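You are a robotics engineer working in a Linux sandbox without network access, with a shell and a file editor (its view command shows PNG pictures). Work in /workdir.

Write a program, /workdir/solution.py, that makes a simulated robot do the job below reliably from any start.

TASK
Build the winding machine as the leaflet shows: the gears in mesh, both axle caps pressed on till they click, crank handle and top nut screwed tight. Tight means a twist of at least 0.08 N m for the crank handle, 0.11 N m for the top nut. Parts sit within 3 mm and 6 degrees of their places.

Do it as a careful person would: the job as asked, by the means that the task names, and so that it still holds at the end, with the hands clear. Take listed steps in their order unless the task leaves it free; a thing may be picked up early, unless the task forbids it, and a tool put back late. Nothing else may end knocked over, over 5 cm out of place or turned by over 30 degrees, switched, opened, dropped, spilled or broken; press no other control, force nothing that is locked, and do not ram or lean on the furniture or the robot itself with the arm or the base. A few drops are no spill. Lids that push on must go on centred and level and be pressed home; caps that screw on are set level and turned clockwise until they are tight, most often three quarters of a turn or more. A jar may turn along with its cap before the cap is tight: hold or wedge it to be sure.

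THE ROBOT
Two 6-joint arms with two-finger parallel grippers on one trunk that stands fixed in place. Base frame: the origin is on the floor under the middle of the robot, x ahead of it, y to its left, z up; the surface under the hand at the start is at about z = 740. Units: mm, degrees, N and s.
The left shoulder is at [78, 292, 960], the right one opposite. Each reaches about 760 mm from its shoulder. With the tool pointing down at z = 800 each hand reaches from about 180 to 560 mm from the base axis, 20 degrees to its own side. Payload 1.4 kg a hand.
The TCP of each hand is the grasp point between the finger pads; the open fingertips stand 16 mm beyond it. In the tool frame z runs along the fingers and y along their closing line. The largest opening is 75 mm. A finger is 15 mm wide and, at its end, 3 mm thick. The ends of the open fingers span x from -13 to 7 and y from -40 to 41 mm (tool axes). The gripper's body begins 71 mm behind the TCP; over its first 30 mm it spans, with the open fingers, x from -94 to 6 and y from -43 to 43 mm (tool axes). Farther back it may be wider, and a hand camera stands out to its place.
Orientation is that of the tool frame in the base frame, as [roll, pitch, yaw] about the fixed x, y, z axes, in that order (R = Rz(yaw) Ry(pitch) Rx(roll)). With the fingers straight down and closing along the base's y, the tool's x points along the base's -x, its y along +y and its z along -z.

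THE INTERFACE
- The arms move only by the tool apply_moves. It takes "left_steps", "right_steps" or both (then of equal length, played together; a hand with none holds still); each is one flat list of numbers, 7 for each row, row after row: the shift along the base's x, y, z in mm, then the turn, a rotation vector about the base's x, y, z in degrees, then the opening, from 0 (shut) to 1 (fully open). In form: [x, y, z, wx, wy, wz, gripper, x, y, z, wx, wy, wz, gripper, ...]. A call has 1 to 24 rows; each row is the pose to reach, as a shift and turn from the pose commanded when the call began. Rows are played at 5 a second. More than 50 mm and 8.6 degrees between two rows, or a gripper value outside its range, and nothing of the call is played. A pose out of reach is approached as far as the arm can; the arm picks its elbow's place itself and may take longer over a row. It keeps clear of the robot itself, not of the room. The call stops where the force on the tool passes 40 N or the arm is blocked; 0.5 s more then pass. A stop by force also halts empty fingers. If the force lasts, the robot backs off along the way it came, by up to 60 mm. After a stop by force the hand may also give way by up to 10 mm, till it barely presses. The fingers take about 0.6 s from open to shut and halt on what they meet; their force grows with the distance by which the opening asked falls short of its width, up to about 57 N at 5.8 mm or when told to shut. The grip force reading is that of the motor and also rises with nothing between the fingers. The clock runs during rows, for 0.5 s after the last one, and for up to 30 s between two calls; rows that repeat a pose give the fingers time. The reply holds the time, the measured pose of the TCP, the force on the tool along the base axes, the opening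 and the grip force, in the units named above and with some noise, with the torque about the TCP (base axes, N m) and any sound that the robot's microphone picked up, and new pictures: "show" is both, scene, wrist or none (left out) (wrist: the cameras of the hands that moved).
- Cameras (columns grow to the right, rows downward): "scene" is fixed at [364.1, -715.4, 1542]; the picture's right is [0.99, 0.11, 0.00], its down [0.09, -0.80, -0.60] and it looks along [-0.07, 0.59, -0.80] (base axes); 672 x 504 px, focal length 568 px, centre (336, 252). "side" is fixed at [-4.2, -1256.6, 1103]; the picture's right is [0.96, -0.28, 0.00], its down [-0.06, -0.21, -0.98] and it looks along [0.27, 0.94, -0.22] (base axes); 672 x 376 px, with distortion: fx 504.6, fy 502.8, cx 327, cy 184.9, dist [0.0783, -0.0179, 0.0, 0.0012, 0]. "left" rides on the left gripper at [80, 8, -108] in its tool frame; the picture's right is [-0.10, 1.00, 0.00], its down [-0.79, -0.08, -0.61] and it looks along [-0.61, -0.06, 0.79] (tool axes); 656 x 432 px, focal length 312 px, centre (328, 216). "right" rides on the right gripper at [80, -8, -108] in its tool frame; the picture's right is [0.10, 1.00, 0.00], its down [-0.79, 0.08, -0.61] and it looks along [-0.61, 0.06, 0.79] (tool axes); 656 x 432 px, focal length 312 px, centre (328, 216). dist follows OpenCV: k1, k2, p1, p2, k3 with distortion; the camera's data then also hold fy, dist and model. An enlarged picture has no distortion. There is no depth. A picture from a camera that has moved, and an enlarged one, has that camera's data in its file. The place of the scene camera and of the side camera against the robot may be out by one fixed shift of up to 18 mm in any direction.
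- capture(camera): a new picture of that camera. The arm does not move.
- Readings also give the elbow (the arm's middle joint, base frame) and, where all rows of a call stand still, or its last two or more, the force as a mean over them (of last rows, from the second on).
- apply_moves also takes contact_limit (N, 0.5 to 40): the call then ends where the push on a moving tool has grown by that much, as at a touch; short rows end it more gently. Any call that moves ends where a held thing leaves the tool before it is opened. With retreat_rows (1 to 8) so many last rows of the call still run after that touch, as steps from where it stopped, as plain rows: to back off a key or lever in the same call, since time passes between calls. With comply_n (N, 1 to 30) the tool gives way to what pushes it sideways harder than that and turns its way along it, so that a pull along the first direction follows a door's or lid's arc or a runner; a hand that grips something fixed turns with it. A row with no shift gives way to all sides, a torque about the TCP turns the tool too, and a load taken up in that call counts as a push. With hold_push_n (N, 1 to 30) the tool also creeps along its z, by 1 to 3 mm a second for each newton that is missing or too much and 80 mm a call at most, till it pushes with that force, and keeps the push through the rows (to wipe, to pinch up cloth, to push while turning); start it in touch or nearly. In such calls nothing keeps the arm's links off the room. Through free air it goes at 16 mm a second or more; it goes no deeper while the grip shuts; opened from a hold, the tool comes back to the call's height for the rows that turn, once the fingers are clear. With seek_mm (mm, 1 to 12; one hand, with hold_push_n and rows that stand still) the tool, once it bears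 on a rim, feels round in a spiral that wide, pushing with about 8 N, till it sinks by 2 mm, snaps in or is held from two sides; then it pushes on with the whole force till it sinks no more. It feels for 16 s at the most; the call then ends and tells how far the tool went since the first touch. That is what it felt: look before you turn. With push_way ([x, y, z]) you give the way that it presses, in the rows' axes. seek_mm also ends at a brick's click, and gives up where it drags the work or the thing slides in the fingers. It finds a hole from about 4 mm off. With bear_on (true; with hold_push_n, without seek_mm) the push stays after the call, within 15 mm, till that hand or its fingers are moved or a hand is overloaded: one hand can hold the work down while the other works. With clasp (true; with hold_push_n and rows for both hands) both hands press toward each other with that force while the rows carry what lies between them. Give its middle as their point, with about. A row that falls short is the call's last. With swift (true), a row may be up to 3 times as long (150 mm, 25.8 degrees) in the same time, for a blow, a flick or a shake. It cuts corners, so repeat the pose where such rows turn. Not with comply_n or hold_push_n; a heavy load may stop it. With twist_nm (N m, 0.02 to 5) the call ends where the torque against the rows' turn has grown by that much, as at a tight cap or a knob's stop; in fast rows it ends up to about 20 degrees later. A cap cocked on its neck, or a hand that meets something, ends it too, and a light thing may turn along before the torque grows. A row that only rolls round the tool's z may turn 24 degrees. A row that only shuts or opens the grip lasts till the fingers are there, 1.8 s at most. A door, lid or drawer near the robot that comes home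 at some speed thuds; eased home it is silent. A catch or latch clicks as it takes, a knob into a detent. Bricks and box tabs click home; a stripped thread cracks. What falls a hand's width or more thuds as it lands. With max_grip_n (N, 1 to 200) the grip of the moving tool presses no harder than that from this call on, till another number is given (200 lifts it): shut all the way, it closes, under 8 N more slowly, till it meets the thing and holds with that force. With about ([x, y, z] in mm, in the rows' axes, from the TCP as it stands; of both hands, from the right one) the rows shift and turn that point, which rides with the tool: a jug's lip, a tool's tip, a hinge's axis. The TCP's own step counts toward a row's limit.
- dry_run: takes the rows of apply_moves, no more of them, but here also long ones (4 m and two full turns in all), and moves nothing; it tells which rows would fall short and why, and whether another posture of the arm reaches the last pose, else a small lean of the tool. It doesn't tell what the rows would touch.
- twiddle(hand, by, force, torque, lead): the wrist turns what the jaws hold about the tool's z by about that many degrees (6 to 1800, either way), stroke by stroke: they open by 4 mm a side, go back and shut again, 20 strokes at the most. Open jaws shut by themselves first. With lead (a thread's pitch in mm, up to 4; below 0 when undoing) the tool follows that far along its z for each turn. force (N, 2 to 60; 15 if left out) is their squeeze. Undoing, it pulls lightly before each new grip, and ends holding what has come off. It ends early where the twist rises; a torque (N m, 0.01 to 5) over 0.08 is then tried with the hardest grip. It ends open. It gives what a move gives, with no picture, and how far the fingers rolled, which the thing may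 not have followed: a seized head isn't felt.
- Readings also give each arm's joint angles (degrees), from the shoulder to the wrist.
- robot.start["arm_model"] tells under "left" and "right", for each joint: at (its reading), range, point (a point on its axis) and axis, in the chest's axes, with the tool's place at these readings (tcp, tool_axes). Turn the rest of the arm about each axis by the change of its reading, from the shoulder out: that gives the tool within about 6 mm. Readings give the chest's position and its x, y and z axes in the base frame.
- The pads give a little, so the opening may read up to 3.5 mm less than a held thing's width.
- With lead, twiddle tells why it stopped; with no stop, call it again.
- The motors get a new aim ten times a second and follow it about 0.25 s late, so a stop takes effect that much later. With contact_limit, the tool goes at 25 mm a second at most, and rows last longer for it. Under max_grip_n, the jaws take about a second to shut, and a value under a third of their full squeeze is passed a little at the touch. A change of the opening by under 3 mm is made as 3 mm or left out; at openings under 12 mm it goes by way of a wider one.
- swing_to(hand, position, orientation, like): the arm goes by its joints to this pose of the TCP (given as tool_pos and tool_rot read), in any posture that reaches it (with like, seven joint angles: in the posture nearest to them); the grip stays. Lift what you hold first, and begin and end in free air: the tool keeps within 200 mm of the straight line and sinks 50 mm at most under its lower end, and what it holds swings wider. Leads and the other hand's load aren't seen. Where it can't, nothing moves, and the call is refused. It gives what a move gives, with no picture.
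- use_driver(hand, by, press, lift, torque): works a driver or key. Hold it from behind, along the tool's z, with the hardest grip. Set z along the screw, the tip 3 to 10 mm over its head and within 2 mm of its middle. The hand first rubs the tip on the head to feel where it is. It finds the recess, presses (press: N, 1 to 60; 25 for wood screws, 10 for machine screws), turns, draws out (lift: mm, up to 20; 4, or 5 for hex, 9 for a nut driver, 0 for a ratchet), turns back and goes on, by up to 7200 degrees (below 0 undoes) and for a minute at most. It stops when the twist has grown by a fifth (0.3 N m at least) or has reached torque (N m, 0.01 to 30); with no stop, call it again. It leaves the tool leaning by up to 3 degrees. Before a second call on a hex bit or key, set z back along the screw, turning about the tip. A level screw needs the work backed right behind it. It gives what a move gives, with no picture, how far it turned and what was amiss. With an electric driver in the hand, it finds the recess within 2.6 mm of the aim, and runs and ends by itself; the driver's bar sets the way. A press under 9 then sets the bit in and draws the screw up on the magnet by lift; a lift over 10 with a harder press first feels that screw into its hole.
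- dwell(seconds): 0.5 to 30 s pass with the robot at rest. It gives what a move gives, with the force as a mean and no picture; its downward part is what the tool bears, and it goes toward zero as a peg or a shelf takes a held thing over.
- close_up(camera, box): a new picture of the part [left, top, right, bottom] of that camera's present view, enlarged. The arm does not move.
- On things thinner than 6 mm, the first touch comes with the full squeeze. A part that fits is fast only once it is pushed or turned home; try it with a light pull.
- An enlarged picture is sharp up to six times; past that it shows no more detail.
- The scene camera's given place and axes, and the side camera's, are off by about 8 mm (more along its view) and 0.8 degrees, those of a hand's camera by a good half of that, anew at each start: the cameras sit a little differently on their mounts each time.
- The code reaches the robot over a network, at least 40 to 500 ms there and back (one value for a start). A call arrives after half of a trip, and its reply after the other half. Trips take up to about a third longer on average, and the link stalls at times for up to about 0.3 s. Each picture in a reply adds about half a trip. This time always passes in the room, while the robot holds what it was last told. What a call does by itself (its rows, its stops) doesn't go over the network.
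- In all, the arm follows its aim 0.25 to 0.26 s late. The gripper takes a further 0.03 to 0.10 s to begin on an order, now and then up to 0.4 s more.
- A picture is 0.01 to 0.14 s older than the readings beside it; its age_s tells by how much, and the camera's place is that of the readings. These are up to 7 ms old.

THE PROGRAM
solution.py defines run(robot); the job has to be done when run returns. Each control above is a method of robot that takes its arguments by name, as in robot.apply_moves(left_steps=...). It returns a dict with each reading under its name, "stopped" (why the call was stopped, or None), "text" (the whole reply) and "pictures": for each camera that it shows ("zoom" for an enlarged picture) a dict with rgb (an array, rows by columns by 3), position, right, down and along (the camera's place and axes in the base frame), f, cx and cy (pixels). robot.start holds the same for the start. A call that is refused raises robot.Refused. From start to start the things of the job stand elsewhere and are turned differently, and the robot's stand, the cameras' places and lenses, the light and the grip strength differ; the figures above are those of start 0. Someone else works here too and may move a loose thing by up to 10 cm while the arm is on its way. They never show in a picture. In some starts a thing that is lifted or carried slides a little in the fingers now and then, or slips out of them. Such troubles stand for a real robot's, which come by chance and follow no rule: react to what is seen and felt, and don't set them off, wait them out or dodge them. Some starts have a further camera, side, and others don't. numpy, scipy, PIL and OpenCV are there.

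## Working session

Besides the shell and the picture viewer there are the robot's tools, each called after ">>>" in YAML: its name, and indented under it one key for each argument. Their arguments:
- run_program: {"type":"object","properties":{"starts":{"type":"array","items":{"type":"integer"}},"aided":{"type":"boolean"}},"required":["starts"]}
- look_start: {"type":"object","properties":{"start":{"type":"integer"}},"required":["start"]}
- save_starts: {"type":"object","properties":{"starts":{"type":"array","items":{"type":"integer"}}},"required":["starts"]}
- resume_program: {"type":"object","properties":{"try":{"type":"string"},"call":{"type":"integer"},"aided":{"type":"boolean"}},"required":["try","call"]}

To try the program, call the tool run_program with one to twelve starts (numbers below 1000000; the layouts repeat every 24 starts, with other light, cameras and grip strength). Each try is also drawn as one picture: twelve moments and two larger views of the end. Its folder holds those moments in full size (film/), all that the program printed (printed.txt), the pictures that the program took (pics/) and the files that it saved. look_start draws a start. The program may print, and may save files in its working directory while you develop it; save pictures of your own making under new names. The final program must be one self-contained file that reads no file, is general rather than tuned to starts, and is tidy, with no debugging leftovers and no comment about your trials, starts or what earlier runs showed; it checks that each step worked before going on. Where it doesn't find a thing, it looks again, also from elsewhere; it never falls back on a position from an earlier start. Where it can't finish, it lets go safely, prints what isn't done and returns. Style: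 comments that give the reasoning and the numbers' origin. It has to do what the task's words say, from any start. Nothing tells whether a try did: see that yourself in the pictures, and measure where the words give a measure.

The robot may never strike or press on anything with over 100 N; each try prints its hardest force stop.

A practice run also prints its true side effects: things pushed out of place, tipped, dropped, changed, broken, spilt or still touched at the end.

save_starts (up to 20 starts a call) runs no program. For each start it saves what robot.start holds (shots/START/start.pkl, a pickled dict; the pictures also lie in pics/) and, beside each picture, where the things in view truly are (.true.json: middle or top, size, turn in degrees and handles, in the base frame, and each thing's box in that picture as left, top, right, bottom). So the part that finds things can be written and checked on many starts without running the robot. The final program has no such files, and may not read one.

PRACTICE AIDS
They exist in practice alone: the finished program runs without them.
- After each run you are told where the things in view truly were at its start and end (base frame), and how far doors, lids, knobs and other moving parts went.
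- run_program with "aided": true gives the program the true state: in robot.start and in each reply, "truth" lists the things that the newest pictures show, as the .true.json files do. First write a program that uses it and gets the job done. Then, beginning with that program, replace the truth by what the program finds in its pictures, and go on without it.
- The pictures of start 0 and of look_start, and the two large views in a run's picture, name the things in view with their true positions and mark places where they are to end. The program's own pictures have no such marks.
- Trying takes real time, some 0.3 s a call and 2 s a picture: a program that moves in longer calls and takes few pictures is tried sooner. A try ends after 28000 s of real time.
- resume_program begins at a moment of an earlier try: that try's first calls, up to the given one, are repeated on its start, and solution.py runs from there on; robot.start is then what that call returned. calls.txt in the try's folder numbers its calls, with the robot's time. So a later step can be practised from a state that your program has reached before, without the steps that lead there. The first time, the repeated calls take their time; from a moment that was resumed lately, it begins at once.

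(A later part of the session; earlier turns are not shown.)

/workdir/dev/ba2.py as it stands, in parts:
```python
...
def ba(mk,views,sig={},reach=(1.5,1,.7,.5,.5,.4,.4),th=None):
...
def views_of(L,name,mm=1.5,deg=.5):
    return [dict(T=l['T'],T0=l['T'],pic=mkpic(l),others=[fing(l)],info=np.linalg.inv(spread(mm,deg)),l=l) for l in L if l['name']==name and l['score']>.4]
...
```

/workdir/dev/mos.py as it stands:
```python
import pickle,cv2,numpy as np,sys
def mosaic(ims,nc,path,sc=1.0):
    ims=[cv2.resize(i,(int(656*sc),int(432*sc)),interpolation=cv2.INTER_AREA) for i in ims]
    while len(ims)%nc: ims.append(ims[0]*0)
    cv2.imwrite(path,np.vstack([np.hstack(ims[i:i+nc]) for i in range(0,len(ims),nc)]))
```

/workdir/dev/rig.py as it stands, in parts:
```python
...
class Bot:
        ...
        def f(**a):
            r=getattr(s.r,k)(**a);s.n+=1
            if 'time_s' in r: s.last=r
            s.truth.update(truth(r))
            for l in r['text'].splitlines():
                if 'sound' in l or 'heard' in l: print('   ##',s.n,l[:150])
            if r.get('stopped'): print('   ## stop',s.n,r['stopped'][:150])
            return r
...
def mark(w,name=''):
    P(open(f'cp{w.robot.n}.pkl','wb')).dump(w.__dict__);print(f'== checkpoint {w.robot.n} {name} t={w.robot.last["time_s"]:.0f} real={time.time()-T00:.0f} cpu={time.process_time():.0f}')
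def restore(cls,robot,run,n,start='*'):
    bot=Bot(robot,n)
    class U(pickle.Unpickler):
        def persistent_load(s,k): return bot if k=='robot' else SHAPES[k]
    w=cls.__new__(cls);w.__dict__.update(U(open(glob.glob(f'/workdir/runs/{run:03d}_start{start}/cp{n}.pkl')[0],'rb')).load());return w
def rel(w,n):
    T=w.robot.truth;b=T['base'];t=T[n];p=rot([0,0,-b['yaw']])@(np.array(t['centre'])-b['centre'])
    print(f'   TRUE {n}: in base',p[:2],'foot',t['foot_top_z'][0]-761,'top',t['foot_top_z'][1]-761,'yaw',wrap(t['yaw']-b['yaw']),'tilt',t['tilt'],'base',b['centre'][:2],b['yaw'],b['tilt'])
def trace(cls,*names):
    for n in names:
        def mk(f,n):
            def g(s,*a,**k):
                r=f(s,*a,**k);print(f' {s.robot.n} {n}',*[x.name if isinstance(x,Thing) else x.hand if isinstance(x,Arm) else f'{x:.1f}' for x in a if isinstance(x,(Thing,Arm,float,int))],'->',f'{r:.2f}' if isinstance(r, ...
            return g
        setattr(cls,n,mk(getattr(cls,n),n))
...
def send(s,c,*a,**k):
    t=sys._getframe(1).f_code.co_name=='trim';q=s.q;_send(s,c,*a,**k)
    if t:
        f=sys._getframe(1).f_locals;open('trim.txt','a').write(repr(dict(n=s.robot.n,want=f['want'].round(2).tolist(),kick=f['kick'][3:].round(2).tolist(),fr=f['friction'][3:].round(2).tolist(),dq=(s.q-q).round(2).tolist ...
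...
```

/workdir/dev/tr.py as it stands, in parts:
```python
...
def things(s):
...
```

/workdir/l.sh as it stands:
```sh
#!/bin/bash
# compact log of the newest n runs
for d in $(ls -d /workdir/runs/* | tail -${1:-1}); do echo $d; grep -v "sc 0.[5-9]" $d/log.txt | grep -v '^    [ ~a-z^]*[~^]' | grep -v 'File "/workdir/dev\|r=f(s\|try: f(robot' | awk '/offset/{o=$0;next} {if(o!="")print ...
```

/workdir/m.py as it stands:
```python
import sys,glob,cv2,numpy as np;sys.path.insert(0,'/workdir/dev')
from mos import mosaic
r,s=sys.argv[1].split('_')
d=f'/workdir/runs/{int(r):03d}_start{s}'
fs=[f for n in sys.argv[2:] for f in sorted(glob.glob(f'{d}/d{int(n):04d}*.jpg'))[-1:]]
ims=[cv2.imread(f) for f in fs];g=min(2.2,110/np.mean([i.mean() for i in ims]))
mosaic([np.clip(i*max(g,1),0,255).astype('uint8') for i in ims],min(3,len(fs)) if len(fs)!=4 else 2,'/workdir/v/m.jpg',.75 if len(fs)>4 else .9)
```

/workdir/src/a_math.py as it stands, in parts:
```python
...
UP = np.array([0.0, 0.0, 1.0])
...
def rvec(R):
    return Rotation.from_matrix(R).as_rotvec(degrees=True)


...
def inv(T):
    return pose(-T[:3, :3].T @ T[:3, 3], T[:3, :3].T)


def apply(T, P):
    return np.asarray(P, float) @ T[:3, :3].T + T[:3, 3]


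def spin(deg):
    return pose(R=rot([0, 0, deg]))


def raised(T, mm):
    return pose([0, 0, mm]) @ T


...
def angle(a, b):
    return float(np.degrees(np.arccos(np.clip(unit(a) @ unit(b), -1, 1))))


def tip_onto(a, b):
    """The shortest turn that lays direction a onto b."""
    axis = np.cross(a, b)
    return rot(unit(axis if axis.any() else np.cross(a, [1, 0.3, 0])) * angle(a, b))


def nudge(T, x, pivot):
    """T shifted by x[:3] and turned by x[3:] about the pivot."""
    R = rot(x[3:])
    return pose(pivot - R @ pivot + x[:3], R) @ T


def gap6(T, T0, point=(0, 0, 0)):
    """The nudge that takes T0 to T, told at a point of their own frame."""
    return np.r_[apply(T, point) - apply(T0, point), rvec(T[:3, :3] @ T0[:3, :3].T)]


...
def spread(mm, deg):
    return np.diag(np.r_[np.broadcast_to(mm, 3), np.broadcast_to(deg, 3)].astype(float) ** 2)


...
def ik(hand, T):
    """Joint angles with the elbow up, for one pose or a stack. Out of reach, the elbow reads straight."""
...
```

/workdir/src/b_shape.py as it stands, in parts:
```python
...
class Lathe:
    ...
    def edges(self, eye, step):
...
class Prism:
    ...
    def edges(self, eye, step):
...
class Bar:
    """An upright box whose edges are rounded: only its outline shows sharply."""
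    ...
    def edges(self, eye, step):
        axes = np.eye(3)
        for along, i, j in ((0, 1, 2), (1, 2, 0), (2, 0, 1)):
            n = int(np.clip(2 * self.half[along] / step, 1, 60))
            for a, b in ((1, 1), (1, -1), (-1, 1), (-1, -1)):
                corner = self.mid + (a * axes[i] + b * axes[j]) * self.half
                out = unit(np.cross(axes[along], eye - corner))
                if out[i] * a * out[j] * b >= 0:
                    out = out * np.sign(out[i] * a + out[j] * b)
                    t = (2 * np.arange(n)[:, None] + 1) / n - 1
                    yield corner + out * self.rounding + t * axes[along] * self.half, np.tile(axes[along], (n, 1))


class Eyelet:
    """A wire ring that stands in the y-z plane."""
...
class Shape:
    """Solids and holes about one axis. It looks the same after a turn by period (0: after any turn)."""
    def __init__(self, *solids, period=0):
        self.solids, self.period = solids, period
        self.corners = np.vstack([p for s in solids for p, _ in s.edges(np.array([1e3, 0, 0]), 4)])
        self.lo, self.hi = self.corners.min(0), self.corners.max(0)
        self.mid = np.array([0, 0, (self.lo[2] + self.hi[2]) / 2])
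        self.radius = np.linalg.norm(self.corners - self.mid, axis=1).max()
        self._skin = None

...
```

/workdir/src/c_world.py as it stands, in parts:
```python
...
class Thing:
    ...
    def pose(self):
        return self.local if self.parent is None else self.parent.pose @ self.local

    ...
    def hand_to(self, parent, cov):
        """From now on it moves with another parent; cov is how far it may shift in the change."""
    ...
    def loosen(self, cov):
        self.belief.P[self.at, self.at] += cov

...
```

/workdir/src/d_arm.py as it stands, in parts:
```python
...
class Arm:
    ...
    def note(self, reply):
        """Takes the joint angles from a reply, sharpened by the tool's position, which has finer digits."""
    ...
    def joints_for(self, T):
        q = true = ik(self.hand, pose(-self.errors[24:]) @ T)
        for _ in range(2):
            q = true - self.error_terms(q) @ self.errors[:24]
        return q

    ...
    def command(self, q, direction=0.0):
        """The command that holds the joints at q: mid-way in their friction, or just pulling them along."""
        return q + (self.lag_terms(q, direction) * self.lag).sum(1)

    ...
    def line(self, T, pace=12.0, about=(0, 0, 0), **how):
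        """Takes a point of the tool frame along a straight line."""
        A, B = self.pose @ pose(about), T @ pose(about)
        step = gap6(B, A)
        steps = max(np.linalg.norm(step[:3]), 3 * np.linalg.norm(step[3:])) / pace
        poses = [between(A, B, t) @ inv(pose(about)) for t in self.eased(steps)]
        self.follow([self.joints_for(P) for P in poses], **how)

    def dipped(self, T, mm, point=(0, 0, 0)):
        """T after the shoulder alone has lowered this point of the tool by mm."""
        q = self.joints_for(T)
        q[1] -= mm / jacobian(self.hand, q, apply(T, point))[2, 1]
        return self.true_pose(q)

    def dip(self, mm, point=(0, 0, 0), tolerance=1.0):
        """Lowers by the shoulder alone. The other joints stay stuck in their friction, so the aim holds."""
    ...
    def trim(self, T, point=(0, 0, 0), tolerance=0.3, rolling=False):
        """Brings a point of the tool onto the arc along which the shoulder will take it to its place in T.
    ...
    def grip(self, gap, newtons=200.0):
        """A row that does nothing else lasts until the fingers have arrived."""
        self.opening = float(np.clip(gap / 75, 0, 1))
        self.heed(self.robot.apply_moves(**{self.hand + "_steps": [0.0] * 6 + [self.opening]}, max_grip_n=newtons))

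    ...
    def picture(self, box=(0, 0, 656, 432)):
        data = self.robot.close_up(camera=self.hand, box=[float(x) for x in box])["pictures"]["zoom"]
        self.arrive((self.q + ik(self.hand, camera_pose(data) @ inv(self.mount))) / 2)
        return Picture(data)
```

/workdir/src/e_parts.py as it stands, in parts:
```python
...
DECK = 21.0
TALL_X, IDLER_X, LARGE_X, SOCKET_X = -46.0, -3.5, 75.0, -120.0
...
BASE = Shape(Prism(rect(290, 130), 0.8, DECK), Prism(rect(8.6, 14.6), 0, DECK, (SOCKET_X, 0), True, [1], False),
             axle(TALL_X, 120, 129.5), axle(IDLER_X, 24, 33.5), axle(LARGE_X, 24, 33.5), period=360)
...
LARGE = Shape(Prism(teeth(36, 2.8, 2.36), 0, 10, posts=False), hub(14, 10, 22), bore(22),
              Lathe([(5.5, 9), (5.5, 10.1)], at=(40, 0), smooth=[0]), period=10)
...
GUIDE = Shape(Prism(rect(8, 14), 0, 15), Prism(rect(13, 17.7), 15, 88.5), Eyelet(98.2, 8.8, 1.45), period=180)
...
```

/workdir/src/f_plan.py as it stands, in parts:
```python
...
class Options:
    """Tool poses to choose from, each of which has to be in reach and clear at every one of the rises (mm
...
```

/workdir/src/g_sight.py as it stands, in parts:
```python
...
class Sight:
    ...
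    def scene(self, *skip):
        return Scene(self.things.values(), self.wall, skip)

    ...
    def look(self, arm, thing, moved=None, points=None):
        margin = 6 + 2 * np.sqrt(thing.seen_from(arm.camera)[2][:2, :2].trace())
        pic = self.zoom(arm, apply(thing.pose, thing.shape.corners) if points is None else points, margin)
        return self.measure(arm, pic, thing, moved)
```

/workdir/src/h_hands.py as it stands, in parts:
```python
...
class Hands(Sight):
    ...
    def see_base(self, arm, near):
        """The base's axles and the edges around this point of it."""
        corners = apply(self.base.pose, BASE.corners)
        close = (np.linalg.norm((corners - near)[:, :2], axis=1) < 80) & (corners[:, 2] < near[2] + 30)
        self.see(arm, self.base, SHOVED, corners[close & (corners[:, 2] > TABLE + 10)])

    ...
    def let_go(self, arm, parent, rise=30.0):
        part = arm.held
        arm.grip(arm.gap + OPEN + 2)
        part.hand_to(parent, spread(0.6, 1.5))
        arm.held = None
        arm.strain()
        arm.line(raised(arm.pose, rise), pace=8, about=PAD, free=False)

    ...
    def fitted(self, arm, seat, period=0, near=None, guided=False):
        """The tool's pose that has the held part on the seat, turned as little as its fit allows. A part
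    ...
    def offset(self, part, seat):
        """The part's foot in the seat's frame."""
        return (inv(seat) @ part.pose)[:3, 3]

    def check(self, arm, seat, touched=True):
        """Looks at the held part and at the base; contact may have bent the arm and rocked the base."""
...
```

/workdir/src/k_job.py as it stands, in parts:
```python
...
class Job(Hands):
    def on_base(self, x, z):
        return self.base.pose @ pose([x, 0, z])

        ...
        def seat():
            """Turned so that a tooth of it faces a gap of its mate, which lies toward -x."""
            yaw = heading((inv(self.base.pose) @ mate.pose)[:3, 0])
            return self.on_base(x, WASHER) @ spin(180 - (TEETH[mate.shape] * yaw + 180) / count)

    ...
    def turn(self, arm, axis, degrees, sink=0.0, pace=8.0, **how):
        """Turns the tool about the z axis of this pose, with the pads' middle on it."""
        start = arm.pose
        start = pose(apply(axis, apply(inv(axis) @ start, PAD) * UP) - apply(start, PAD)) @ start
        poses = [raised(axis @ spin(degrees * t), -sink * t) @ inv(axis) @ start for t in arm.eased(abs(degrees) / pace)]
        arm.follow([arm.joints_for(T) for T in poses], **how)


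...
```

```bash
cd /workdir; cat > t.py <<'E'
import sys;sys.path.insert(0,'dev')
from ba2 import *
from mos import mosaic
L=pickle.load(open(f'runs/024_start11/log.pkl','rb'))
V=[v for v in views_of(L,'yarn guide',6,4) if v['l']['held']][:4]
def guide(a=8,w=14,z0=0,ro=.5): return Shape(Bar(a,w,z0,17,ro),Bar(14,17.9,15,89,2),Eyelet(98.2,8.75,1.5))
for v in V:
    c=[fit(guide(),nudge(v['T0'],np.random.normal(size=6)*[1,2,3,2,1,1],apply(v['T0'],[0,0,50])),v['pic'],v['T0'],spread(6,4),v['others'],(4,2,1)) for _ in range(8)]
    b=max(c,key=lambda f:f[1]);v['T']=b[0]
th=ba(guide,V,dict(w=.1,ro=.3,a=.3),reach=(2,2,1.5,1.5,1,1,.7,.5,.5,.5))
for v in V: print(v['l']['n'],gap6(v['T'],v['T0'],[0,0,0]),fit(guide(**th),v['T'],v['pic'],v['T'],spread(.1,.1),v['others'],(.5,))[1], (inv(v['l']['all']['base'])@v['l']['cam']@v['T'])[:3,2:].T)
E
python3 t.py; python3 m.py 24_5 27 31 32 35 38 39 41 42
```

```text
guide a=7.94(0.09) w=14.00(0.10) z0=0.13(0.28) ro=0.48(0.30)
39 [-0.3  -2.65  4.16  4.16 -0.75  0.1 ] 0.9019661855174669 [[  -0.02    0.02    1.  ]
 [-188.95 -290.77   46.28]]
43 [-0.52 -2.84  4.35  4.49 -2.18  0.68] 0.9217209146188292 [[   0.01    0.08    1.  ]
 [-120.31    2.6    28.3 ]]
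46 [-0.26 -2.77  4.06  4.53 -0.73  0.12] 0.8939307360268085 [[  -0.      0.08    1.  ]
 [-119.55    1.54   20.61]]
55 [-0.4  -2.74  4.16  4.61 -1.17  0.24] 0.8448195514871568 [[  -0.      0.08    1.  ]
 [-118.51    2.32   20.26]]
```

View /workdir/v/m.jpg

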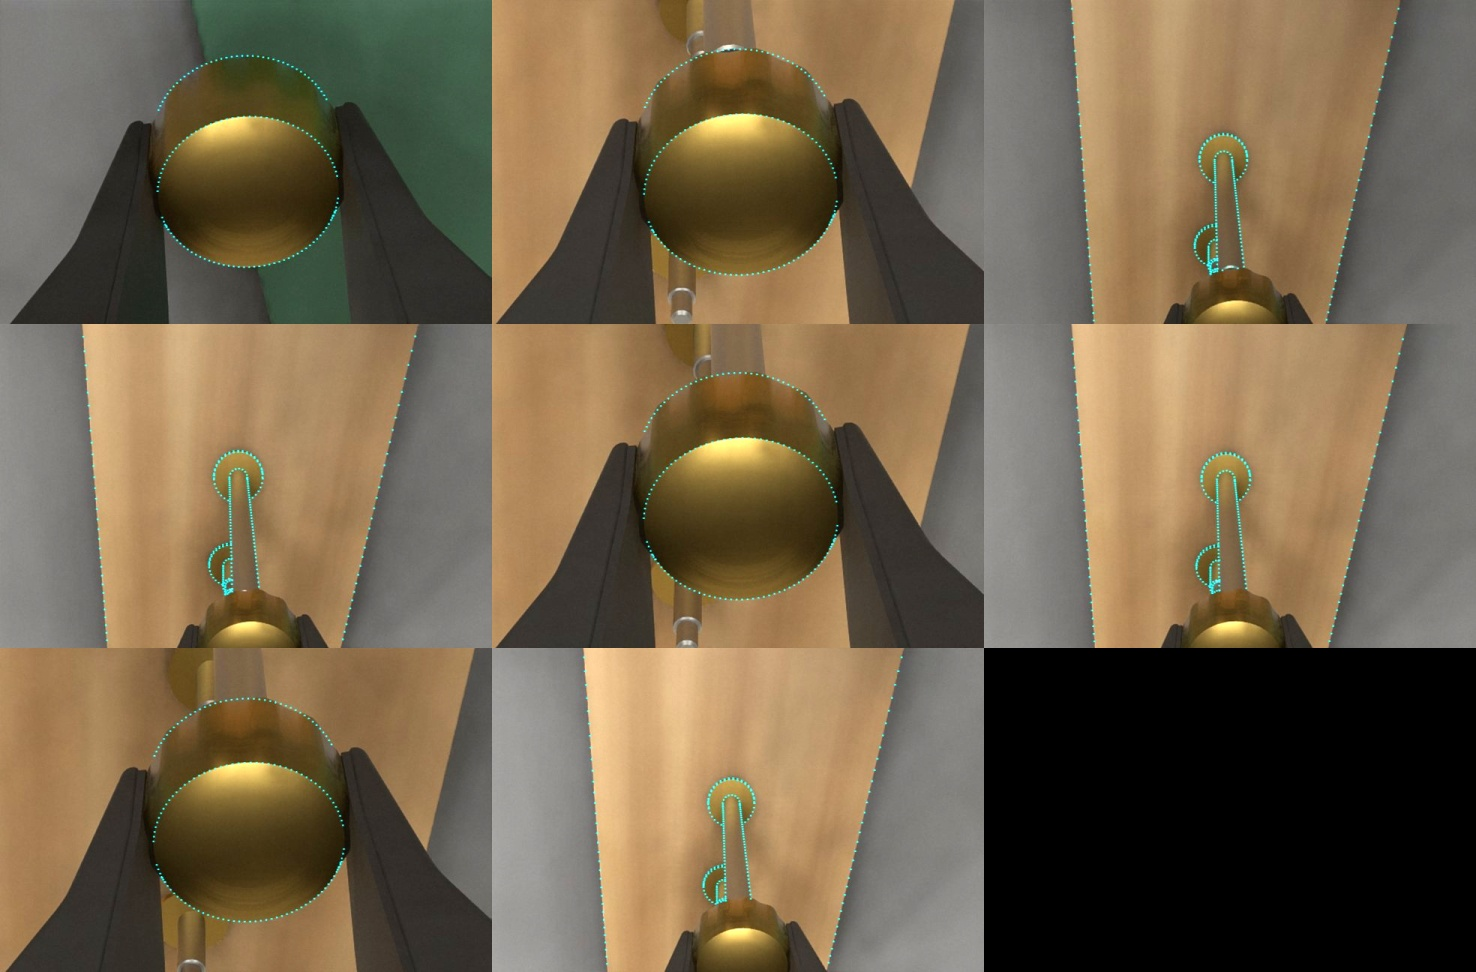

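```bash
cd /workdir; python3 - <<'E'
import re
s=open('src/e_parts.py').read()
s=re.sub(r'GUIDE = .*\n','GUIDE = Shape(Bar(8, 14, 0, 17, 0.5), Bar(14, 17.9, 15, 89, 2), Eyelet(98.2, 8.75, 1.5), period=180)\n',s)
open('src/e_parts.py','w').write(s)
s=open('src/b_shape.py').read()
s=s.replace('''        self.corners = np.vstack([p for s in solids for p, _ in s.edges(np.array([1e3, 0, 0]), 4)])
''','''        self.corners = np.vstack([p for s in solids for eye in np.eye(3)[:2] * 1e3 for p, _ in s.edges(eye, 6)])
''').replace("if out[i] * a * out[j] * b >= 0:","if out[i] * a * out[j] * b > -0.05:")
open('src/b_shape.py','w').write(s)
E
python3 -c "
import sys;sys.path.insert(0,'src')
from e_parts import *
print(GUIDE.lo,GUIDE.hi,len(BASE.corners),len(LARGE.corners))"
cat > solution.py <<'E'
import sys;sys.path.insert(0,'/workdir/dev')
from rig import *
trace(Job,'offset');trace(Arm,'dip')
def onto(w,arm,part,seat,h):
    arm.line(raised(w.fitted(arm,seat()),h+10),about=PAD);w.check(arm,seat(),False)
    goal=raised(w.fitted(arm,seat()),h);arm.line(arm.dipped(goal,-3,part.local[:3,3]),3,part.local[:3,3]);w.check(arm,seat(),False)
    goal=raised(w.fitted(arm,seat()),h);arm.trim(goal,part.local[:3,3],0.22);w.check(arm,seat(),False);mark(w)
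    arm.dip(w.offset(part,seat())[2]-h+4,part.local[:3,3]);w.check(arm,seat());rel(w,part.name);mark(w)
def state(w,arm,part,seat):
    r=arm.reply;h=arm.hand;w.check(arm,seat());w.offset(part,seat());rel(w,part.name);print('   q',arm.q,'F',r[h+'_force'],'T',r[h+'_wrist_torque'],'tilt',angle(part.pose[:3,2],UP))
@guarded
def run(robot):
    w=restore(Job,robot,24,39,5);arm=w.arms['left'];part=arm.held;seat=lambda:w.on_base(TALL_X,DECK+120)
    print(arm.q,part.local)
    arm.line(raised(arm.pose,25))
    Ts=np.array([seat()@spin(y)@inv(part.local) for y in YAWS]);o=Options(w.scene(),arm.hand,Ts,40,(0,30));ok=np.isfinite(o.rough);print(ok*1,ik('left',Ts)[:,5].round())
    i=next(i for i in range(36) if ok[i] and not ok[(i+1)%36])
    w.go(arm,raised(Ts[i],35));onto(w,arm,part,seat,9.5)
    for i in range(4):
        w.turn(arm,seat(),-45,1.5,free=False);state(w,arm,part,seat);mark(w)
    z=arm.pose[2,3];arm.line(raised(arm.pose,7),3,free=False);print('rose',arm.pose[2,3]-z);state(w,arm,part,seat);mark(w)
E

```

```text
[-6.99997534e+00 -1.02499426e+01  6.16953428e-08] [  6.99997534  10.24994258 108.44149417] 1380 1316
```

>>> resume_program:
  try: "024_start5"
  call: 39
  aided: true

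```text
start 5: the program ran to its end; ended at 128 s after 34 calls; force stops 0; side effects: gear winder nut is still touched; picture: runs/025_start5/film.png
truly, at the start (base frame, mm): machine base middle [357.0, 108.0, 816.0], turned -7.0 degrees; large gear middle [444.0, -193.0, 757.0], turned 100.0 degrees; idler gear middle [221.0, -275.0, 755.0], turned 142.0 degrees; spindle gear middle [244.0, -121.0, 780.0], turned 23.0 degrees; yarn plate middle [224.0, 412.0, 752.0], turned -17.0 degrees; winding core middle [417.0, 358.0, 776.0], turned 25.0 degrees; yarn guide middle [441.0, 458.0, 801.0], turned 1.0 degrees; axle cap middle [292.0, -282.0, 753.0], turned -166.0 degrees; axle cap middle [405.0, -284.0, 753.0], turned -74.0 degrees; crank handle middle [258.0, -192.0, 755.0], turned 138.0 degrees; top nut middle [299.0, 291.0, 754.0], turned 114.0 degrees; machine parts board middle [382.0, 397.0, 751.0], turned -89.0 degrees; gear board middle [376.0, -207.0, 749.0], turned -94.0 degrees; machine leaflet middle [636.0, 70.0, 873.0], turned -90.0 degrees
truly, at the end (base frame, mm): machine base middle [356.0, 108.0, 816.0], turned -7.0 degrees; large gear middle [444.0, -193.0, 757.0], turned 100.0 degrees; idler gear middle [221.0, -275.0, 755.0], turned 142.0 degrees; spindle gear middle [244.0, -121.0, 780.0], turned 23.0 degrees; yarn plate middle [224.0, 412.0, 752.0], turned -17.0 degrees; winding core middle [417.0, 358.0, 776.0], turned 25.0 degrees; yarn guide middle [441.0, 458.0, 801.0], turned 1.0 degrees; axle cap middle [292.0, -282.0, 753.0], turned -166.0 degrees; axle cap middle [405.0, -284.0, 753.0], turned -74.0 degrees; crank handle middle [258.0, -192.0, 755.0], turned 138.0 degrees; top nut middle [310.0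, 114.0, 896.0], turned 26.0 degrees; gear board middle [376.0, -207.0, 749.0], turned -94.0 degrees; machine leaflet middle [636.0, 70.0, 873.0], turned -90.0 degrees; machine parts board middle [382.0, 397.0, 751.0], turned -89.0 degrees
```

```bash
cd /workdir; ./l.sh 1 170
```

```text
/workdir/runs/025_start5
[31.22 17.15 99.9  61.79 86.94 33.59] [[ 0.5   0.87  0.01  0.1 ]
 [ 0.87 -0.5   0.01 -0.16]
 [ 0.01 -0.   -1.   18.93]
 [ 0.    0.    0.    1.  ]]
[1 1 1 1 1 1 1 1 1 1 1 1 1 1 1 1 1 1 1 1 1 1 0 0 0 0 0 0 0 0 0 0 0 1 1 1] [ -82.  -72.  -63.  -53.  -44.  -35.  -26.  -17.   -9.    0.    9.   18.   26.   35.   44.   53.
 -135. -123. -113. -102.  -92.]
 54 offset top nut -> [ 0.71 -0.63 11.02]
== checkpoint 55  t=94 real=57 cpu=4
 55 offset top nut -> [ 0.53 -1.   10.81]
 56 dip 5.3 -> 
 57 offset top nut -> [-0.13 -0.54  6.36]
   TRUE top nut: in base [-46.27  -0.64] foot 129.0 top 146.0 yaw -150.0 tilt 0 base [357.0, 108.0] -7.0 0
== checkpoint 58  t=99 real=62 cpu=5
 61 offset top nut -> [0.5  0.39 3.53]
   TRUE top nut: in base [-46.39   0.35] foot 126.0 top 143.0 yaw 166.0 tilt 0 base [357.0, 108.0] -7.0 0
   q [ 28.29  13.63 106.32  59.78  87.22  66.74] F [-1.3, -0.2, -3.9] T [0.15, 0.15, 0.06] tilt 0.18171295657972225
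== checkpoint 61  t=104 real=69 cpu=6
 64 offset top nut -> [ 0.88 -0.05  3.35]
   TRUE top nut: in base [-46.39   0.35] foot 126.0 top 143.0 yaw 122.0 tilt 0 base [357.0, 108.0] -7.0 0
   q [ 32.43  18.24 100.27  60.3   87.45  26.45] F [2.0, -1.3, 0.2] T [0.08, 0.11, 0.04] tilt 0.1726625111347721
== checkpoint 64  t=110 real=77 cpu=8
 67 offset top nut -> [ 0.67 -0.75  3.08]
   TRUE top nut: in base [-46.39   0.35] foot 126.0 top 143.0 yaw 77.0 tilt 0 base [357.0, 108.0] -7.0 0
   q [ 37.83  18.37  99.94  59.44  87.01 -12.8 ] F [1.1, -0.7, 1.1] T [-0.02, 0.05, 0.05] tilt 0.1463982264170569
== checkpoint 67  t=116 real=85 cpu=9
 70 offset top nut -> [ 0.04 -0.98  2.93]
   TRUE top nut: in base [-46.39   0.35] foot 126.0 top 143.0 yaw 33.0 tilt 0 base [357.0, 108.0] -7.0 0
   q [ 42.19  14.32 105.17  57.92  85.89 -53.02] F [-0.8, 0.6, -0.2] T [-0.09, 0.15, 0.04] tilt 0.16733890453065164
== checkpoint 70  t=122 real=93 cpu=10
rose 0.8708550680220242
 73 offset top nut -> [-0.03 -0.81  3.31]
   TRUE top nut: in base [-46.39   0.35] foot 126.0 top 143.0 yaw 33.0 tilt 0 base [356.0, 108.0] -7.0 0
   q [ 42.17  14.3  104.96  58.4   85.64 -52.94] F [-2.0, 0.9, -5.7] T [0.03, -0.04, 0.0] tilt 0.19544114197020682
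== checkpoint 73  t=126 real=99 cpu=11
```

```bash
cd /workdir; cat > solution.py <<'E'
import sys;sys.path.insert(0,'/workdir/dev')
from rig import *
@guarded
def run(robot):
    w=restore(Job,robot,25,70,5);arm=w.arms['left'];part=arm.held;seat=lambda:w.on_base(TALL_X,DECK+120)
    w.let_go(arm,w.base,0);w.turn(arm,seat(),90,0);print(arm.q)
    for i in range(5):
        r=w.robot.twiddle(hand=arm.hand,by=400,force=15,torque=0.16,lead=1.0);print([l for l in r['text'].splitlines() if not l.startswith(('right','chest'))]);arm.note(r)
        w.look(arm,part,spread((.3,.3,2),1));w.see_base(arm,part.mid);print(w.offset(part,seat()),apply(inv(seat())@arm.pose,PAD));rel(w,'top nut');mark(w)
        if r['stopped']: break
E

```

```text
(no output)
```

>>> resume_program:
  try: "025_start5"
  call: 70
  aided: true

```text
start 5: the program ran to its end; ended at 233 s after 9 calls; force stops 0; side effects: gear winder nut is still touched; picture: runs/026_start5/film.png
truly, at the start (base frame, mm): machine base middle [357.0, 108.0, 816.0], turned -7.0 degrees; large gear middle [444.0, -193.0, 757.0], turned 100.0 degrees; idler gear middle [221.0, -275.0, 755.0], turned 142.0 degrees; spindle gear middle [244.0, -121.0, 780.0], turned 23.0 degrees; yarn plate middle [224.0, 412.0, 752.0], turned -17.0 degrees; winding core middle [417.0, 358.0, 776.0], turned 25.0 degrees; yarn guide middle [441.0, 458.0, 801.0], turned 1.0 degrees; axle cap middle [292.0, -282.0, 753.0], turned -166.0 degrees; axle cap middle [405.0, -284.0, 753.0], turned -74.0 degrees; crank handle middle [258.0, -192.0, 755.0], turned 138.0 degrees; top nut middle [299.0, 291.0, 754.0], turned 114.0 degrees; machine parts board middle [382.0, 397.0, 751.0], turned -89.0 degrees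; gear board middle [376.0, -207.0, 749.0], turned -94.0 degrees; machine leaflet middle [636.0, 70.0, 873.0], turned -90.0 degrees
truly, at the end (base frame, mm): machine base middle [356.0, 108.0, 816.0], turned -7.0 degrees; large gear middle [444.0, -193.0, 757.0], turned 100.0 degrees; idler gear middle [221.0, -275.0, 755.0], turned 142.0 degrees; spindle gear middle [244.0, -121.0, 780.0], turned 23.0 degrees; yarn plate middle [224.0, 412.0, 752.0], turned -17.0 degrees; winding core middle [417.0, 358.0, 776.0], turned 25.0 degrees; yarn guide middle [441.0, 458.0, 801.0], turned 1.0 degrees; axle cap middle [292.0, -282.0, 753.0], turned -166.0 degrees; axle cap middle [405.0, -284.0, 753.0], turned -74.0 degrees; crank handle middle [258.0, -192.0, 755.0], turned 138.0 degrees; top nut middle [310.0, 114.0, 895.0], turned -103.0 degrees; gear board middle [376.0, -207.0, 749.0], turned -94.0 degrees; machine leaflet middle [636.0, 70.0, 873.0], turned -90.0 degrees; machine parts board middle [382.0, 397.0, 751.0], turned -89.0 degrees
```

```bash
cd /workdir; ./l.sh 1 500
```

```text
/workdir/runs/026_start5
[ 32.61  17.01 101.29  59.9   87.9   27.57]
['time_s: 199.1', 'left_tool_pos: [308.1, 108.5, 890.3]', 'left_tool_rot: [175.6, -0.1, 19.2]', 'left_force: [-0.9, -0.2, 1.4]', 'left_mean force: [-0.41, -0.07, 1.74]', 'left_wrist_torque: [-0.01, 0.03, 0.02]', 'left_finger_gap: 74.9', 'left_grasp_force: 0.0', 'left_joint angles: [43.8, 4.5, 0.0, 120.9, 50.6, 88.1, -117.0]', 'left_elbow: [90.0, 272.0, 1222.9]', 'fingers rolled: 132.0', 'strokes: 4']
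[-0.46  0.5   3.57] [ 2.97 -0.24 -0.62]
   TRUE top nut: in base [-45.4    0.47] foot 125.0 top 142.0 yaw -96.0 tilt 0 base [356.0, 108.0] -7.0 0
== checkpoint 76  t=199 real=89 cpu=2
   ## stop 77 the arm has no room for the strokes
['time_s: 231.3', 'left_tool_pos: [304.6, 108.2, 883.4]', 'left_tool_rot: [176.8, 0.3, 18.3]', 'left_force: [3.6, -2.9, 1.0]', 'left_wrist_torque: [0.0, 0.09, 0.06]', 'left_finger_gap: 24.1', 'left_grasp_force: 11.7', 'left_joint angles: [44.4, 5.6, 0.0, 121.4, 50.4, 88.3, -117.2]', 'left_elbow: [93.1, 268.0, 1223.2]', 'fingers rolled: 3.0', 'strokes: 3', 'stopped: the arm has no room for the strokes']
[-0.39  0.46  3.85] [-0.17 -0.19 -7.92]
   TRUE top nut: in base [-46.39   0.35] foot 125.0 top 142.0 yaw -96.0 tilt 0 base [356.0, 108.0] -7.0 0
== checkpoint 79  t=231 real=110 cpu=3
```

```bash
cd /workdir; cat > solution.py <<'E'
import sys;sys.path.insert(0,'/workdir/dev')
from rig import *
def turn(arm,axis,degrees,z,**how):
    start=arm.pose;start=pose(apply(axis,UP*z)-apply(start,PAD))@start
    start=nudge(start,np.r_[0,0,0,rvec(tip_onto(start[:3,2],-UP))],apply(start,PAD))
    n=int(abs(degrees)/7.5)+1;ts=np.cumsum([.4]+[1]*n+[.4]);ts/=ts[-1]
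    path=[arm.joints_for(axis@spin(degrees*t)@inv(axis)@start) for t in ts]
    direction,commands,last=np.zeros(6),[],arm.q
    for q in path:
        direction=np.clip(direction+(q-last)/0.15,-1,1);commands.append(arm.command(q,direction));last=q
    arm.send(commands+commands[-1:],**how)
    print('   lag',last-arm.q,'F',arm.reply['left_force'],'T',arm.reply['left_wrist_torque'])
    arm.send([arm.command(arm.q)])
@guarded
def run(robot):
    w=restore(Job,robot,25,70,5);arm=w.arms['left'];part=arm.held;seat=lambda:w.on_base(TALL_X,DECK+120)
    z=apply(inv(seat())@arm.pose,PAD)[2]-w.offset(part,seat())[2];arm.grip(40);part.hand_to(w.base,spread(.5,1));arm.held=None
    for i in range(12):
        turn(arm,seat(),np.clip(100-arm.q[5],0,160),z+w.offset(part,seat())[2])
        w.look(arm,part,spread((.3,.3,2),1));w.see_base(arm,part.mid);print(w.offset(part,seat()),apply(inv(seat())@arm.pose,PAD),arm.q[5]);rel(w,'top nut');mark(w)
        arm.grip(0,12)
        try: turn(arm,seat(),-150,z+w.offset(part,seat())[2],twist_nm=0.15)
        except Stopped as e:
            print(e,arm.reply['text'],arm.q);arm.picture();rel(w,'top nut');mark(w);break
        arm.grip(40)
E

```

```text
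(no output)
```

>>> resume_program:
  try: "025_start5"
  call: 70
  aided: true

```text
start 5: the program ran to its end; ended at 378 s after 97 calls; force stops 0; side effects: none; picture: runs/027_start5/film.png
truly, at the start (base frame, mm): machine base middle [357.0, 108.0, 816.0], turned -7.0 degrees; large gear middle [444.0, -193.0, 757.0], turned 100.0 degrees; idler gear middle [221.0, -275.0, 755.0], turned 142.0 degrees; spindle gear middle [244.0, -121.0, 780.0], turned 23.0 degrees; yarn plate middle [224.0, 412.0, 752.0], turned -17.0 degrees; winding core middle [417.0, 358.0, 776.0], turned 25.0 degrees; yarn guide middle [441.0, 458.0, 801.0], turned 1.0 degrees; axle cap middle [292.0, -282.0, 753.0], turned -166.0 degrees; axle cap middle [405.0, -284.0, 753.0], turned -74.0 degrees; crank handle middle [258.0, -192.0, 755.0], turned 138.0 degrees; top nut middle [299.0, 291.0, 754.0], turned 114.0 degrees; machine parts board middle [382.0, 397.0, 751.0], turned -89.0 degrees; gear board middle [376.0, -207.0, 749.0], turned -94.0 degrees; machine leaflet middle [636.0, 70.0, 873.0], turned -90.0 degrees
truly, at the end (base frame, mm): machine base middle [357.0, 107.0, 816.0], turned -7.0 degrees; large gear middle [444.0, -193.0, 757.0], turned 100.0 degrees; idler gear middle [221.0, -275.0, 755.0], turned 142.0 degrees; spindle gear middle [244.0, -121.0, 780.0], turned 23.0 degrees; yarn plate middle [224.0, 412.0, 752.0], turned -17.0 degrees; winding core middle [417.0, 358.0, 776.0], turned 25.0 degrees; yarn guide middle [441.0, 458.0, 801.0], turned 1.0 degrees; axle cap middle [292.0, -282.0, 753.0], turned -166.0 degrees; axle cap middle [405.0, -284.0, 753.0], turned -74.0 degrees; crank handle middle [258.0, -192.0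, 755.0], turned 138.0 degrees; top nut middle [311.0, 112.0, 890.0], turned 35.0 degrees; gear board middle [376.0, -207.0, 749.0], turned -94.0 degrees; machine leaflet middle [636.0, 70.0, 873.0], turned -90.0 degrees; machine parts board middle [382.0, 397.0, 751.0], turned -89.0 degrees
```

```bash
cd /workdir; ./l.sh 1 150 | grep -v "^right\|^chest"
```

```text
/workdir/runs/027_start5
   lag [ 0.15  0.22 -0.1   0.32 -0.24  0.14] F [3.7, -2.7, 1.5] T [0.04, 0.04, -0.05]
[0.5  0.27 3.67] [ 0.92 -1.41 13.54] 85.90219124727855
   TRUE top nut: in base [-46.39   0.35] foot 126.0 top 143.0 yaw 33.0 tilt 0 base [357.0, 108.0] -7.0 0
== checkpoint 75  t=131 real=7 cpu=1
   lag [-0.1   0.29 -0.2   0.4   0.52 -0.05] F [3.9, -4.0, -0.1] T [0.09, 0.02, 0.11]
   lag [ 0.14  0.1   0.1   0.1  -0.28 -0.24] F [4.8, -3.1, -0.1] T [0.04, 0.01, -0.07]
[0.51 0.28 3.35] [ 0.84  0.4  14.24] 86.10032544869884
   TRUE top nut: in base [-46.39   0.35] foot 125.0 top 142.0 yaw -116.0 tilt 0 base [357.0, 107.0] -7.0 0
== checkpoint 83  t=153 real=23 cpu=2
   lag [-0.12  0.21  0.19  0.16  0.67 -0.1 ] F [4.0, -2.4, 1.5] T [-0.01, -0.03, 0.06]
   lag [-0.12 -0.06  0.13  0.11 -0.29 -0.09] F [4.9, -3.0, -0.4] T [-0.01, 0.05, -0.07]
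[0.5  0.33 3.12] [ 0.19 -0.97 13.36] 86.1424500266424
   TRUE top nut: in base [-46.39   0.35] foot 125.0 top 142.0 yaw 94.0 tilt 0 base [357.0, 107.0] -7.0 0
== checkpoint 91  t=175 real=39 cpu=3
   lag [ 0.03  0.33 -0.18  0.38  0.73  0.12] F [4.7, -3.4, 0.4] T [0.09, -0.04, 0.07]
   lag [ 0.02  0.4  -0.16  0.27 -0.31 -0.15] F [4.0, -3.1, 0.2] T [0.02, 0.05, -0.03]
[0.47 0.35 2.93] [-0.02 -0.11 14.09] 86.08989209501021
   TRUE top nut: in base [-46.39   0.35] foot 124.0 top 141.0 yaw -55.0 tilt 0 base [357.0, 107.0] -7.0 0
== checkpoint 99  t=197 real=54 cpu=4
   lag [-0.02  0.29  0.11  0.09  0.6  -0.34] F [4.2, -2.4, 1.0] T [-0.02, -0.03, 0.07]
   lag [ 0.15  0.35 -0.18  0.32 -0.3   0.07] F [4.6, -3.4, 0.3] T [0.02, 0.03, -0.11]
[0.4  0.33 2.76] [ 0.31  0.36 13.24] 85.84900527119143
   TRUE top nut: in base [-46.39   0.35] foot 124.0 top 141.0 yaw 156.0 tilt 0 base [357.0, 107.0] -7.0 0
== checkpoint 107  t=219 real=69 cpu=5
   lag [-0.1   0.13  0.11  0.18  0.61 -0.21] F [4.3, -2.5, 0.8] T [0.07, 0.06, 0.11]
   lag [ 0.21  0.29  0.06  0.05 -0.21  0.14] F [4.1, -3.3, 0.9] T [0.01, 0.05, -0.06]
[0.35 0.32 2.59] [ 0.45  0.6  14.03] 85.86512661951605
   TRUE top nut: in base [-46.39   0.35] foot 124.0 top 141.0 yaw 7.0 tilt 0 base [357.0, 107.0] -7.0 0
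== checkpoint 115  t=241 real=84 cpu=6
   lag [0.   0.29 0.14 0.08 0.75 0.02] F [4.6, -4.7, 0.7] T [0.1, -0.02, 0.07]
   lag [ 0.1   0.36 -0.13  0.32 -0.31  0.02] F [4.3, -2.8, 1.8] T [0.01, 0.01, -0.09]
[0.32 0.31 2.4 ] [ 0.61  0.37 13.69] 85.82098521069429
   TRUE top nut: in base [-46.39   0.35] foot 123.0 top 140.0 yaw -142.0 tilt 0 base [357.0, 107.0] -7.0 0
== checkpoint 123  t=263 real=99 cpu=7
   lag [-0.23  0.28  0.09  0.23  0.49 -0.28] F [4.2, -4.0, 0.0] T [-0.02, -0.1, 0.11]
   lag [ 0.14  0.11  0.31 -0.08 -0.4   0.03] F [4.5, -2.5, 0.7] T [0.0, 0.03, -0.05]
[0.3  0.31 2.2 ] [ 0.92  0.54 14.1 ] 85.65317407436322
   TRUE top nut: in base [-46.39   0.35] foot 123.0 top 140.0 yaw 68.0 tilt 0 base [357.0, 107.0] -7.0 0
== checkpoint 131  t=283 real=113 cpu=8
   lag [-0.17  0.38  0.09  0.25  0.59 -0.1 ] F [3.5, -2.1, 0.8] T [-0.04, 0.05, 0.08]
   lag [ 0.05  0.14  0.14  0.02 -0.32 -0.02] F [4.4, -2.8, 0.8] T [-0.02, 0.04, -0.05]
[0.3  0.31 2.  ] [-0.12  0.31 12.54] 85.93281577999754
   TRUE top nut: in base [-46.39   0.35] foot 122.0 top 139.0 yaw -81.0 tilt 0 base [357.0, 107.0] -7.0 0
== checkpoint 139  t=303 real=126 cpu=9
   lag [-0.05  0.25 -0.06  0.3   0.68 -0.38] F [3.2, -2.8, -0.1] T [0.02, -0.15, 0.07]
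   lag [ 0.15  0.36 -0.17  0.36 -0.3  -0.12] F [4.8, -2.9, 0.6] T [0.0, 0.04, -0.04]
[0.29 0.31 1.81] [ 0.42  0.77 13.27] 85.91722296914891
   TRUE top nut: in base [-46.39   0.35] foot 122.0 top 139.0 yaw 130.0 tilt 0 base [357.0, 107.0] -7.0 0
== checkpoint 147  t=322 real=139 cpu=10
   lag [-0.1   0.44 -0.01  0.29  0.66 -0.12] F [4.2, -3.1, 1.3] T [0.06, -0.02, 0.09]
   lag [ 0.14  0.16  0.13 -0.05 -0.33  0.13] F [4.1, -3.0, 1.0] T [0.01, 0.03, -0.07]
[0.28 0.31 1.61] [ 0.12  0.87 13.41] 85.64445160229809
   TRUE top nut: in base [-46.39   0.35] foot 122.0 top 139.0 yaw -20.0 tilt 0 base [357.0, 107.0] -7.0 0
== checkpoint 155  t=342 real=153 cpu=10
   lag [-0.19  0.27  0.21  0.01  0.55 -0.39] F [4.0, -2.3, 1.3] T [-0.03, -0.12, 0.08]
   lag [ 0.18  0.46 -0.19  0.2  -0.31  0.07] F [4.0, -3.0, 0.1] T [0.03, 0.03, -0.07]
[0.28 0.31 1.42] [-0.11  1.55 13.43] 85.56932018361604
   TRUE top nut: in base [-46.27  -0.64] foot 121.0 top 138.0 yaw -169.0 tilt 0 base [357.0, 107.0] -7.0 0
== checkpoint 163  t=364 real=169 cpu=11
   lag [-0.19  0.61 -0.15  0.47  0.72 -0.25] F [4.1, -3.9, 0.4] T [0.01, -0.05, 0.08]
```

```bash
cd /workdir; python3 - <<'E'
s=open('solution.py').read()
s=s[:s.index('@guarded')]+'''@guarded
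def run(robot):
    w=restore(Job,robot,27,163,5);arm=w.arms['left'];part=w.things['top nut'];seat=lambda:w.on_base(TALL_X,DECK+120)
    z=apply(inv(seat())@arm.pose,PAD)[2]-3
    for i in range(5):
        arm.grip(0,12)
        try: turn(arm,seat(),-150,z,twist_nm=0.15)
        except Stopped as e:
            print(e,arm.reply['text'],arm.q);arm.picture();rel(w,'top nut');mark(w);break
        arm.grip(40)
        turn(arm,seat(),np.clip(100-arm.q[5],0,160),z);part.loosen(spread((0,0,2),0))
        w.look(arm,part);w.see_base(arm,part.mid);print(w.offset(part,seat()),apply(inv(seat())@arm.pose,PAD),arm.q[5]);rel(w,'top nut');mark(w)
'''
open('solution.py','w').write(s)
E
```

```text
(no output)
```

>>> resume_program:
  try: "027_start5"
  call: 163
  aided: true

```text
start 5: the program ran to its end; ended at 479 s after 40 calls; force stops 0; side effects: none; picture: runs/028_start5/film.png
truly, at the start (base frame, mm): machine base middle [357.0, 108.0, 816.0], turned -7.0 degrees; large gear middle [444.0, -193.0, 757.0], turned 100.0 degrees; idler gear middle [221.0, -275.0, 755.0], turned 142.0 degrees; spindle gear middle [244.0, -121.0, 780.0], turned 23.0 degrees; yarn plate middle [224.0, 412.0, 752.0], turned -17.0 degrees; winding core middle [417.0, 358.0, 776.0], turned 25.0 degrees; yarn guide middle [441.0, 458.0, 801.0], turned 1.0 degrees; axle cap middle [292.0, -282.0, 753.0], turned -166.0 degrees; axle cap middle [405.0, -284.0, 753.0], turned -74.0 degrees; crank handle middle [258.0, -192.0, 755.0], turned 138.0 degrees; top nut middle [299.0, 291.0, 754.0], turned 114.0 degrees; machine parts board middle [382.0, 397.0, 751.0], turned -89.0 degrees; gear board middle [376.0, -207.0, 749.0], turned -94.0 degrees; machine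 leaflet middle [636.0, 70.0, 873.0], turned -90.0 degrees
truly, at the end (base frame, mm): machine base middle [357.0, 107.0, 816.0], turned -7.0 degrees; large gear middle [444.0, -193.0, 757.0], turned 100.0 degrees; idler gear middle [221.0, -275.0, 755.0], turned 142.0 degrees; spindle gear middle [244.0, -121.0, 780.0], turned 23.0 degrees; yarn plate middle [224.0, 412.0, 752.0], turned -17.0 degrees; winding core middle [417.0, 358.0, 776.0], turned 25.0 degrees; yarn guide middle [441.0, 458.0, 801.0], turned 1.0 degrees; axle cap middle [292.0, -282.0, 753.0], turned -166.0 degrees; axle cap middle [405.0, -284.0, 753.0], turned -74.0 degrees; crank handle middle [258.0, -192.0, 755.0], turned 138.0 degrees; top nut middle [311.0, 112.0, 890.0], turned -159.0 degrees; gear board middle [376.0, -207.0, 749.0], turned -94.0 degrees; machine leaflet middle [636.0, 70.0, 873.0], turned -90.0 degrees; machine parts board middle [382.0, 397.0, 751.0], turned -89.0 degrees
```

```bash
cd /workdir; ./l.sh 1 150 | grep -v "^right\|^chest"
```

```text
/workdir/runs/028_start5
   lag [-0.2   0.51  0.16  0.14  0.61 -0.35] F [4.2, -2.3, 2.1] T [-0.01, -0.08, 0.13]
   lag [ 0.21  0.13  0.14  0.01 -0.33 -0.05] F [4.6, -3.1, 0.5] T [0.0, 0.03, -0.07]
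[ 0.28  0.33 -1.59] [ 1.07  1.   10.65] 85.73188346656718
   TRUE top nut: in base [-46.27  -0.64] foot 121.0 top 138.0 yaw 42.0 tilt 0 base [357.0, 107.0] -7.0 0
== checkpoint 171  t=386 real=170 cpu=1
   lag [-0.2   0.14  0.12  0.45  0.79 -0.27] F [4.8, -2.6, 0.4] T [0.01, -0.09, 0.08]
   lag [ 0.13  0.3   0.11 -0.09 -0.31 -0.  ] F [4.4, -2.6, 1.1] T [0.03, 0.08, -0.09]
[ 0.29  0.34 -2.09] [-0.07  0.72 11.54] 85.81235073501637
   TRUE top nut: in base [-46.27  -0.64] foot 120.0 top 137.0 yaw -107.0 tilt 0 base [357.0, 107.0] -7.0 0
== checkpoint 179  t=407 real=187 cpu=2
   lag [-0.14  0.25  0.12  0.34  0.6  -0.83] F [3.2, -3.2, 1.0] T [-0.01, -0.05, 0.16]
   lag [ 0.18  0.2   0.08 -0.13 -0.33 -0.13] F [4.5, -1.9, 0.1] T [0.03, 0.08, -0.07]
[ 0.3   0.35 -2.22] [-0.1   1.3  10.97] 85.9691860021778
   TRUE top nut: in base [-46.27  -0.64] foot 120.0 top 137.0 yaw -152.0 tilt 0 base [357.0, 107.0] -7.0 0
== checkpoint 187  t=430 real=206 cpu=3
   lag [-0.12  0.26  0.08  0.17  0.59 -0.66] F [3.8, -3.0, 1.6] T [-0.03, -0.03, 0.21]
   lag [ 0.22  0.02  0.14  0.2  -0.31 -0.09] F [3.7, -3.2, 0.9] T [0.01, 0.08, -0.05]
[ 0.32  0.35 -2.21] [ 1.19  0.78 10.23] 85.96314988676052
   TRUE top nut: in base [-46.27  -0.64] foot 120.0 top 137.0 yaw -152.0 tilt 0 base [357.0, 107.0] -7.0 0
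== checkpoint 195  t=454 real=224 cpu=4
   lag [-0.07  0.2   0.24  0.17  0.7  -0.67] F [4.0, -3.4, 0.1] T [0.01, -0.09, 0.14]
   lag [ 0.13  0.29  0.05  0.12 -0.33 -0.04] F [4.4, -2.3, 0.8] T [0.01, 0.02, -0.06]
[ 0.33  0.35 -2.22] [ 0.77  0.61 11.15] 85.93841094340542
   TRUE top nut: in base [-46.27  -0.64] foot 120.0 top 137.0 yaw -152.0 tilt 0 base [357.0, 107.0] -7.0 0
== checkpoint 203  t=477 real=242 cpu=5
```

```bash
cd /workdir; python3 - <<'E'
s=open('solution.py').read()
s=s[:s.index('@guarded')]+'''@guarded
def run(robot):
    w=restore(Job,robot,28,203,5);arm=w.arms['left'];part=w.things['top nut'];seat=lambda:w.on_base(TALL_X,DECK+120)
    z=apply(inv(seat())@arm.pose,PAD)[2]
    turn(arm,seat(),-15,z)
    for f in (12,18,25,35,45,60):
        arm.grip(0,f);print('grip',f,arm.reply['left_grasp_force'],arm.gap)
        turn(arm,seat(),-20,z)
        arm.picture();rel(w,'top nut')
    arm.grip(40)
'''
open('solution.py','w').write(s)
E
```

```text
(no output)
```

>>> resume_program:
  try: "028_start5"
  call: 203
  aided: true

```text
start 5: the program ran to its end; ended at 516 s after 27 calls; force stops 0; side effects: none; picture: runs/029_start5/film.png
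truly, at the start (base frame, mm): machine base middle [357.0, 108.0, 816.0], turned -7.0 degrees; large gear middle [444.0, -193.0, 757.0], turned 100.0 degrees; idler gear middle [221.0, -275.0, 755.0], turned 142.0 degrees; spindle gear middle [244.0, -121.0, 780.0], turned 23.0 degrees; yarn plate middle [224.0, 412.0, 752.0], turned -17.0 degrees; winding core middle [417.0, 358.0, 776.0], turned 25.0 degrees; yarn guide middle [441.0, 458.0, 801.0], turned 1.0 degrees; axle cap middle [292.0, -282.0, 753.0], turned -166.0 degrees; axle cap middle [405.0, -284.0, 753.0], turned -74.0 degrees; crank handle middle [258.0, -192.0, 755.0], turned 138.0 degrees; top nut middle [299.0, 291.0, 754.0], turned 114.0 degrees; machine parts board middle [382.0, 397.0, 751.0], turned -89.0 degrees; gear board middle [376.0, -207.0, 749.0], turned -94.0 degrees; machine leaflet middle [636.0, 70.0, 873.0], turned -90.0 degrees
truly, at the end (base frame, mm): machine base middle [357.0, 107.0, 816.0], turned -8.0 degrees; large gear middle [444.0, -193.0, 757.0], turned 100.0 degrees; idler gear middle [221.0, -275.0, 755.0], turned 142.0 degrees; spindle gear middle [244.0, -121.0, 780.0], turned 23.0 degrees; yarn plate middle [224.0, 412.0, 752.0], turned -17.0 degrees; winding core middle [417.0, 358.0, 776.0], turned 25.0 degrees; yarn guide middle [441.0, 458.0, 801.0], turned 1.0 degrees; axle cap middle [292.0, -282.0, 753.0], turned -166.0 degrees; axle cap middle [405.0, -284.0, 753.0], turned -74.0 degrees; crank handle middle [258.0, -192.0, 755.0], turned 138.0 degrees; top nut middle [311.0, 114.0, 890.0], turned -169.0 degrees; gear board middle [376.0, -207.0, 749.0], turned -94.0 degrees; machine leaflet middle [636.0, 70.0, 873.0], turned -90.0 degrees; machine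 parts board middle [382.0, 397.0, 751.0], turned -89.0 degrees
```

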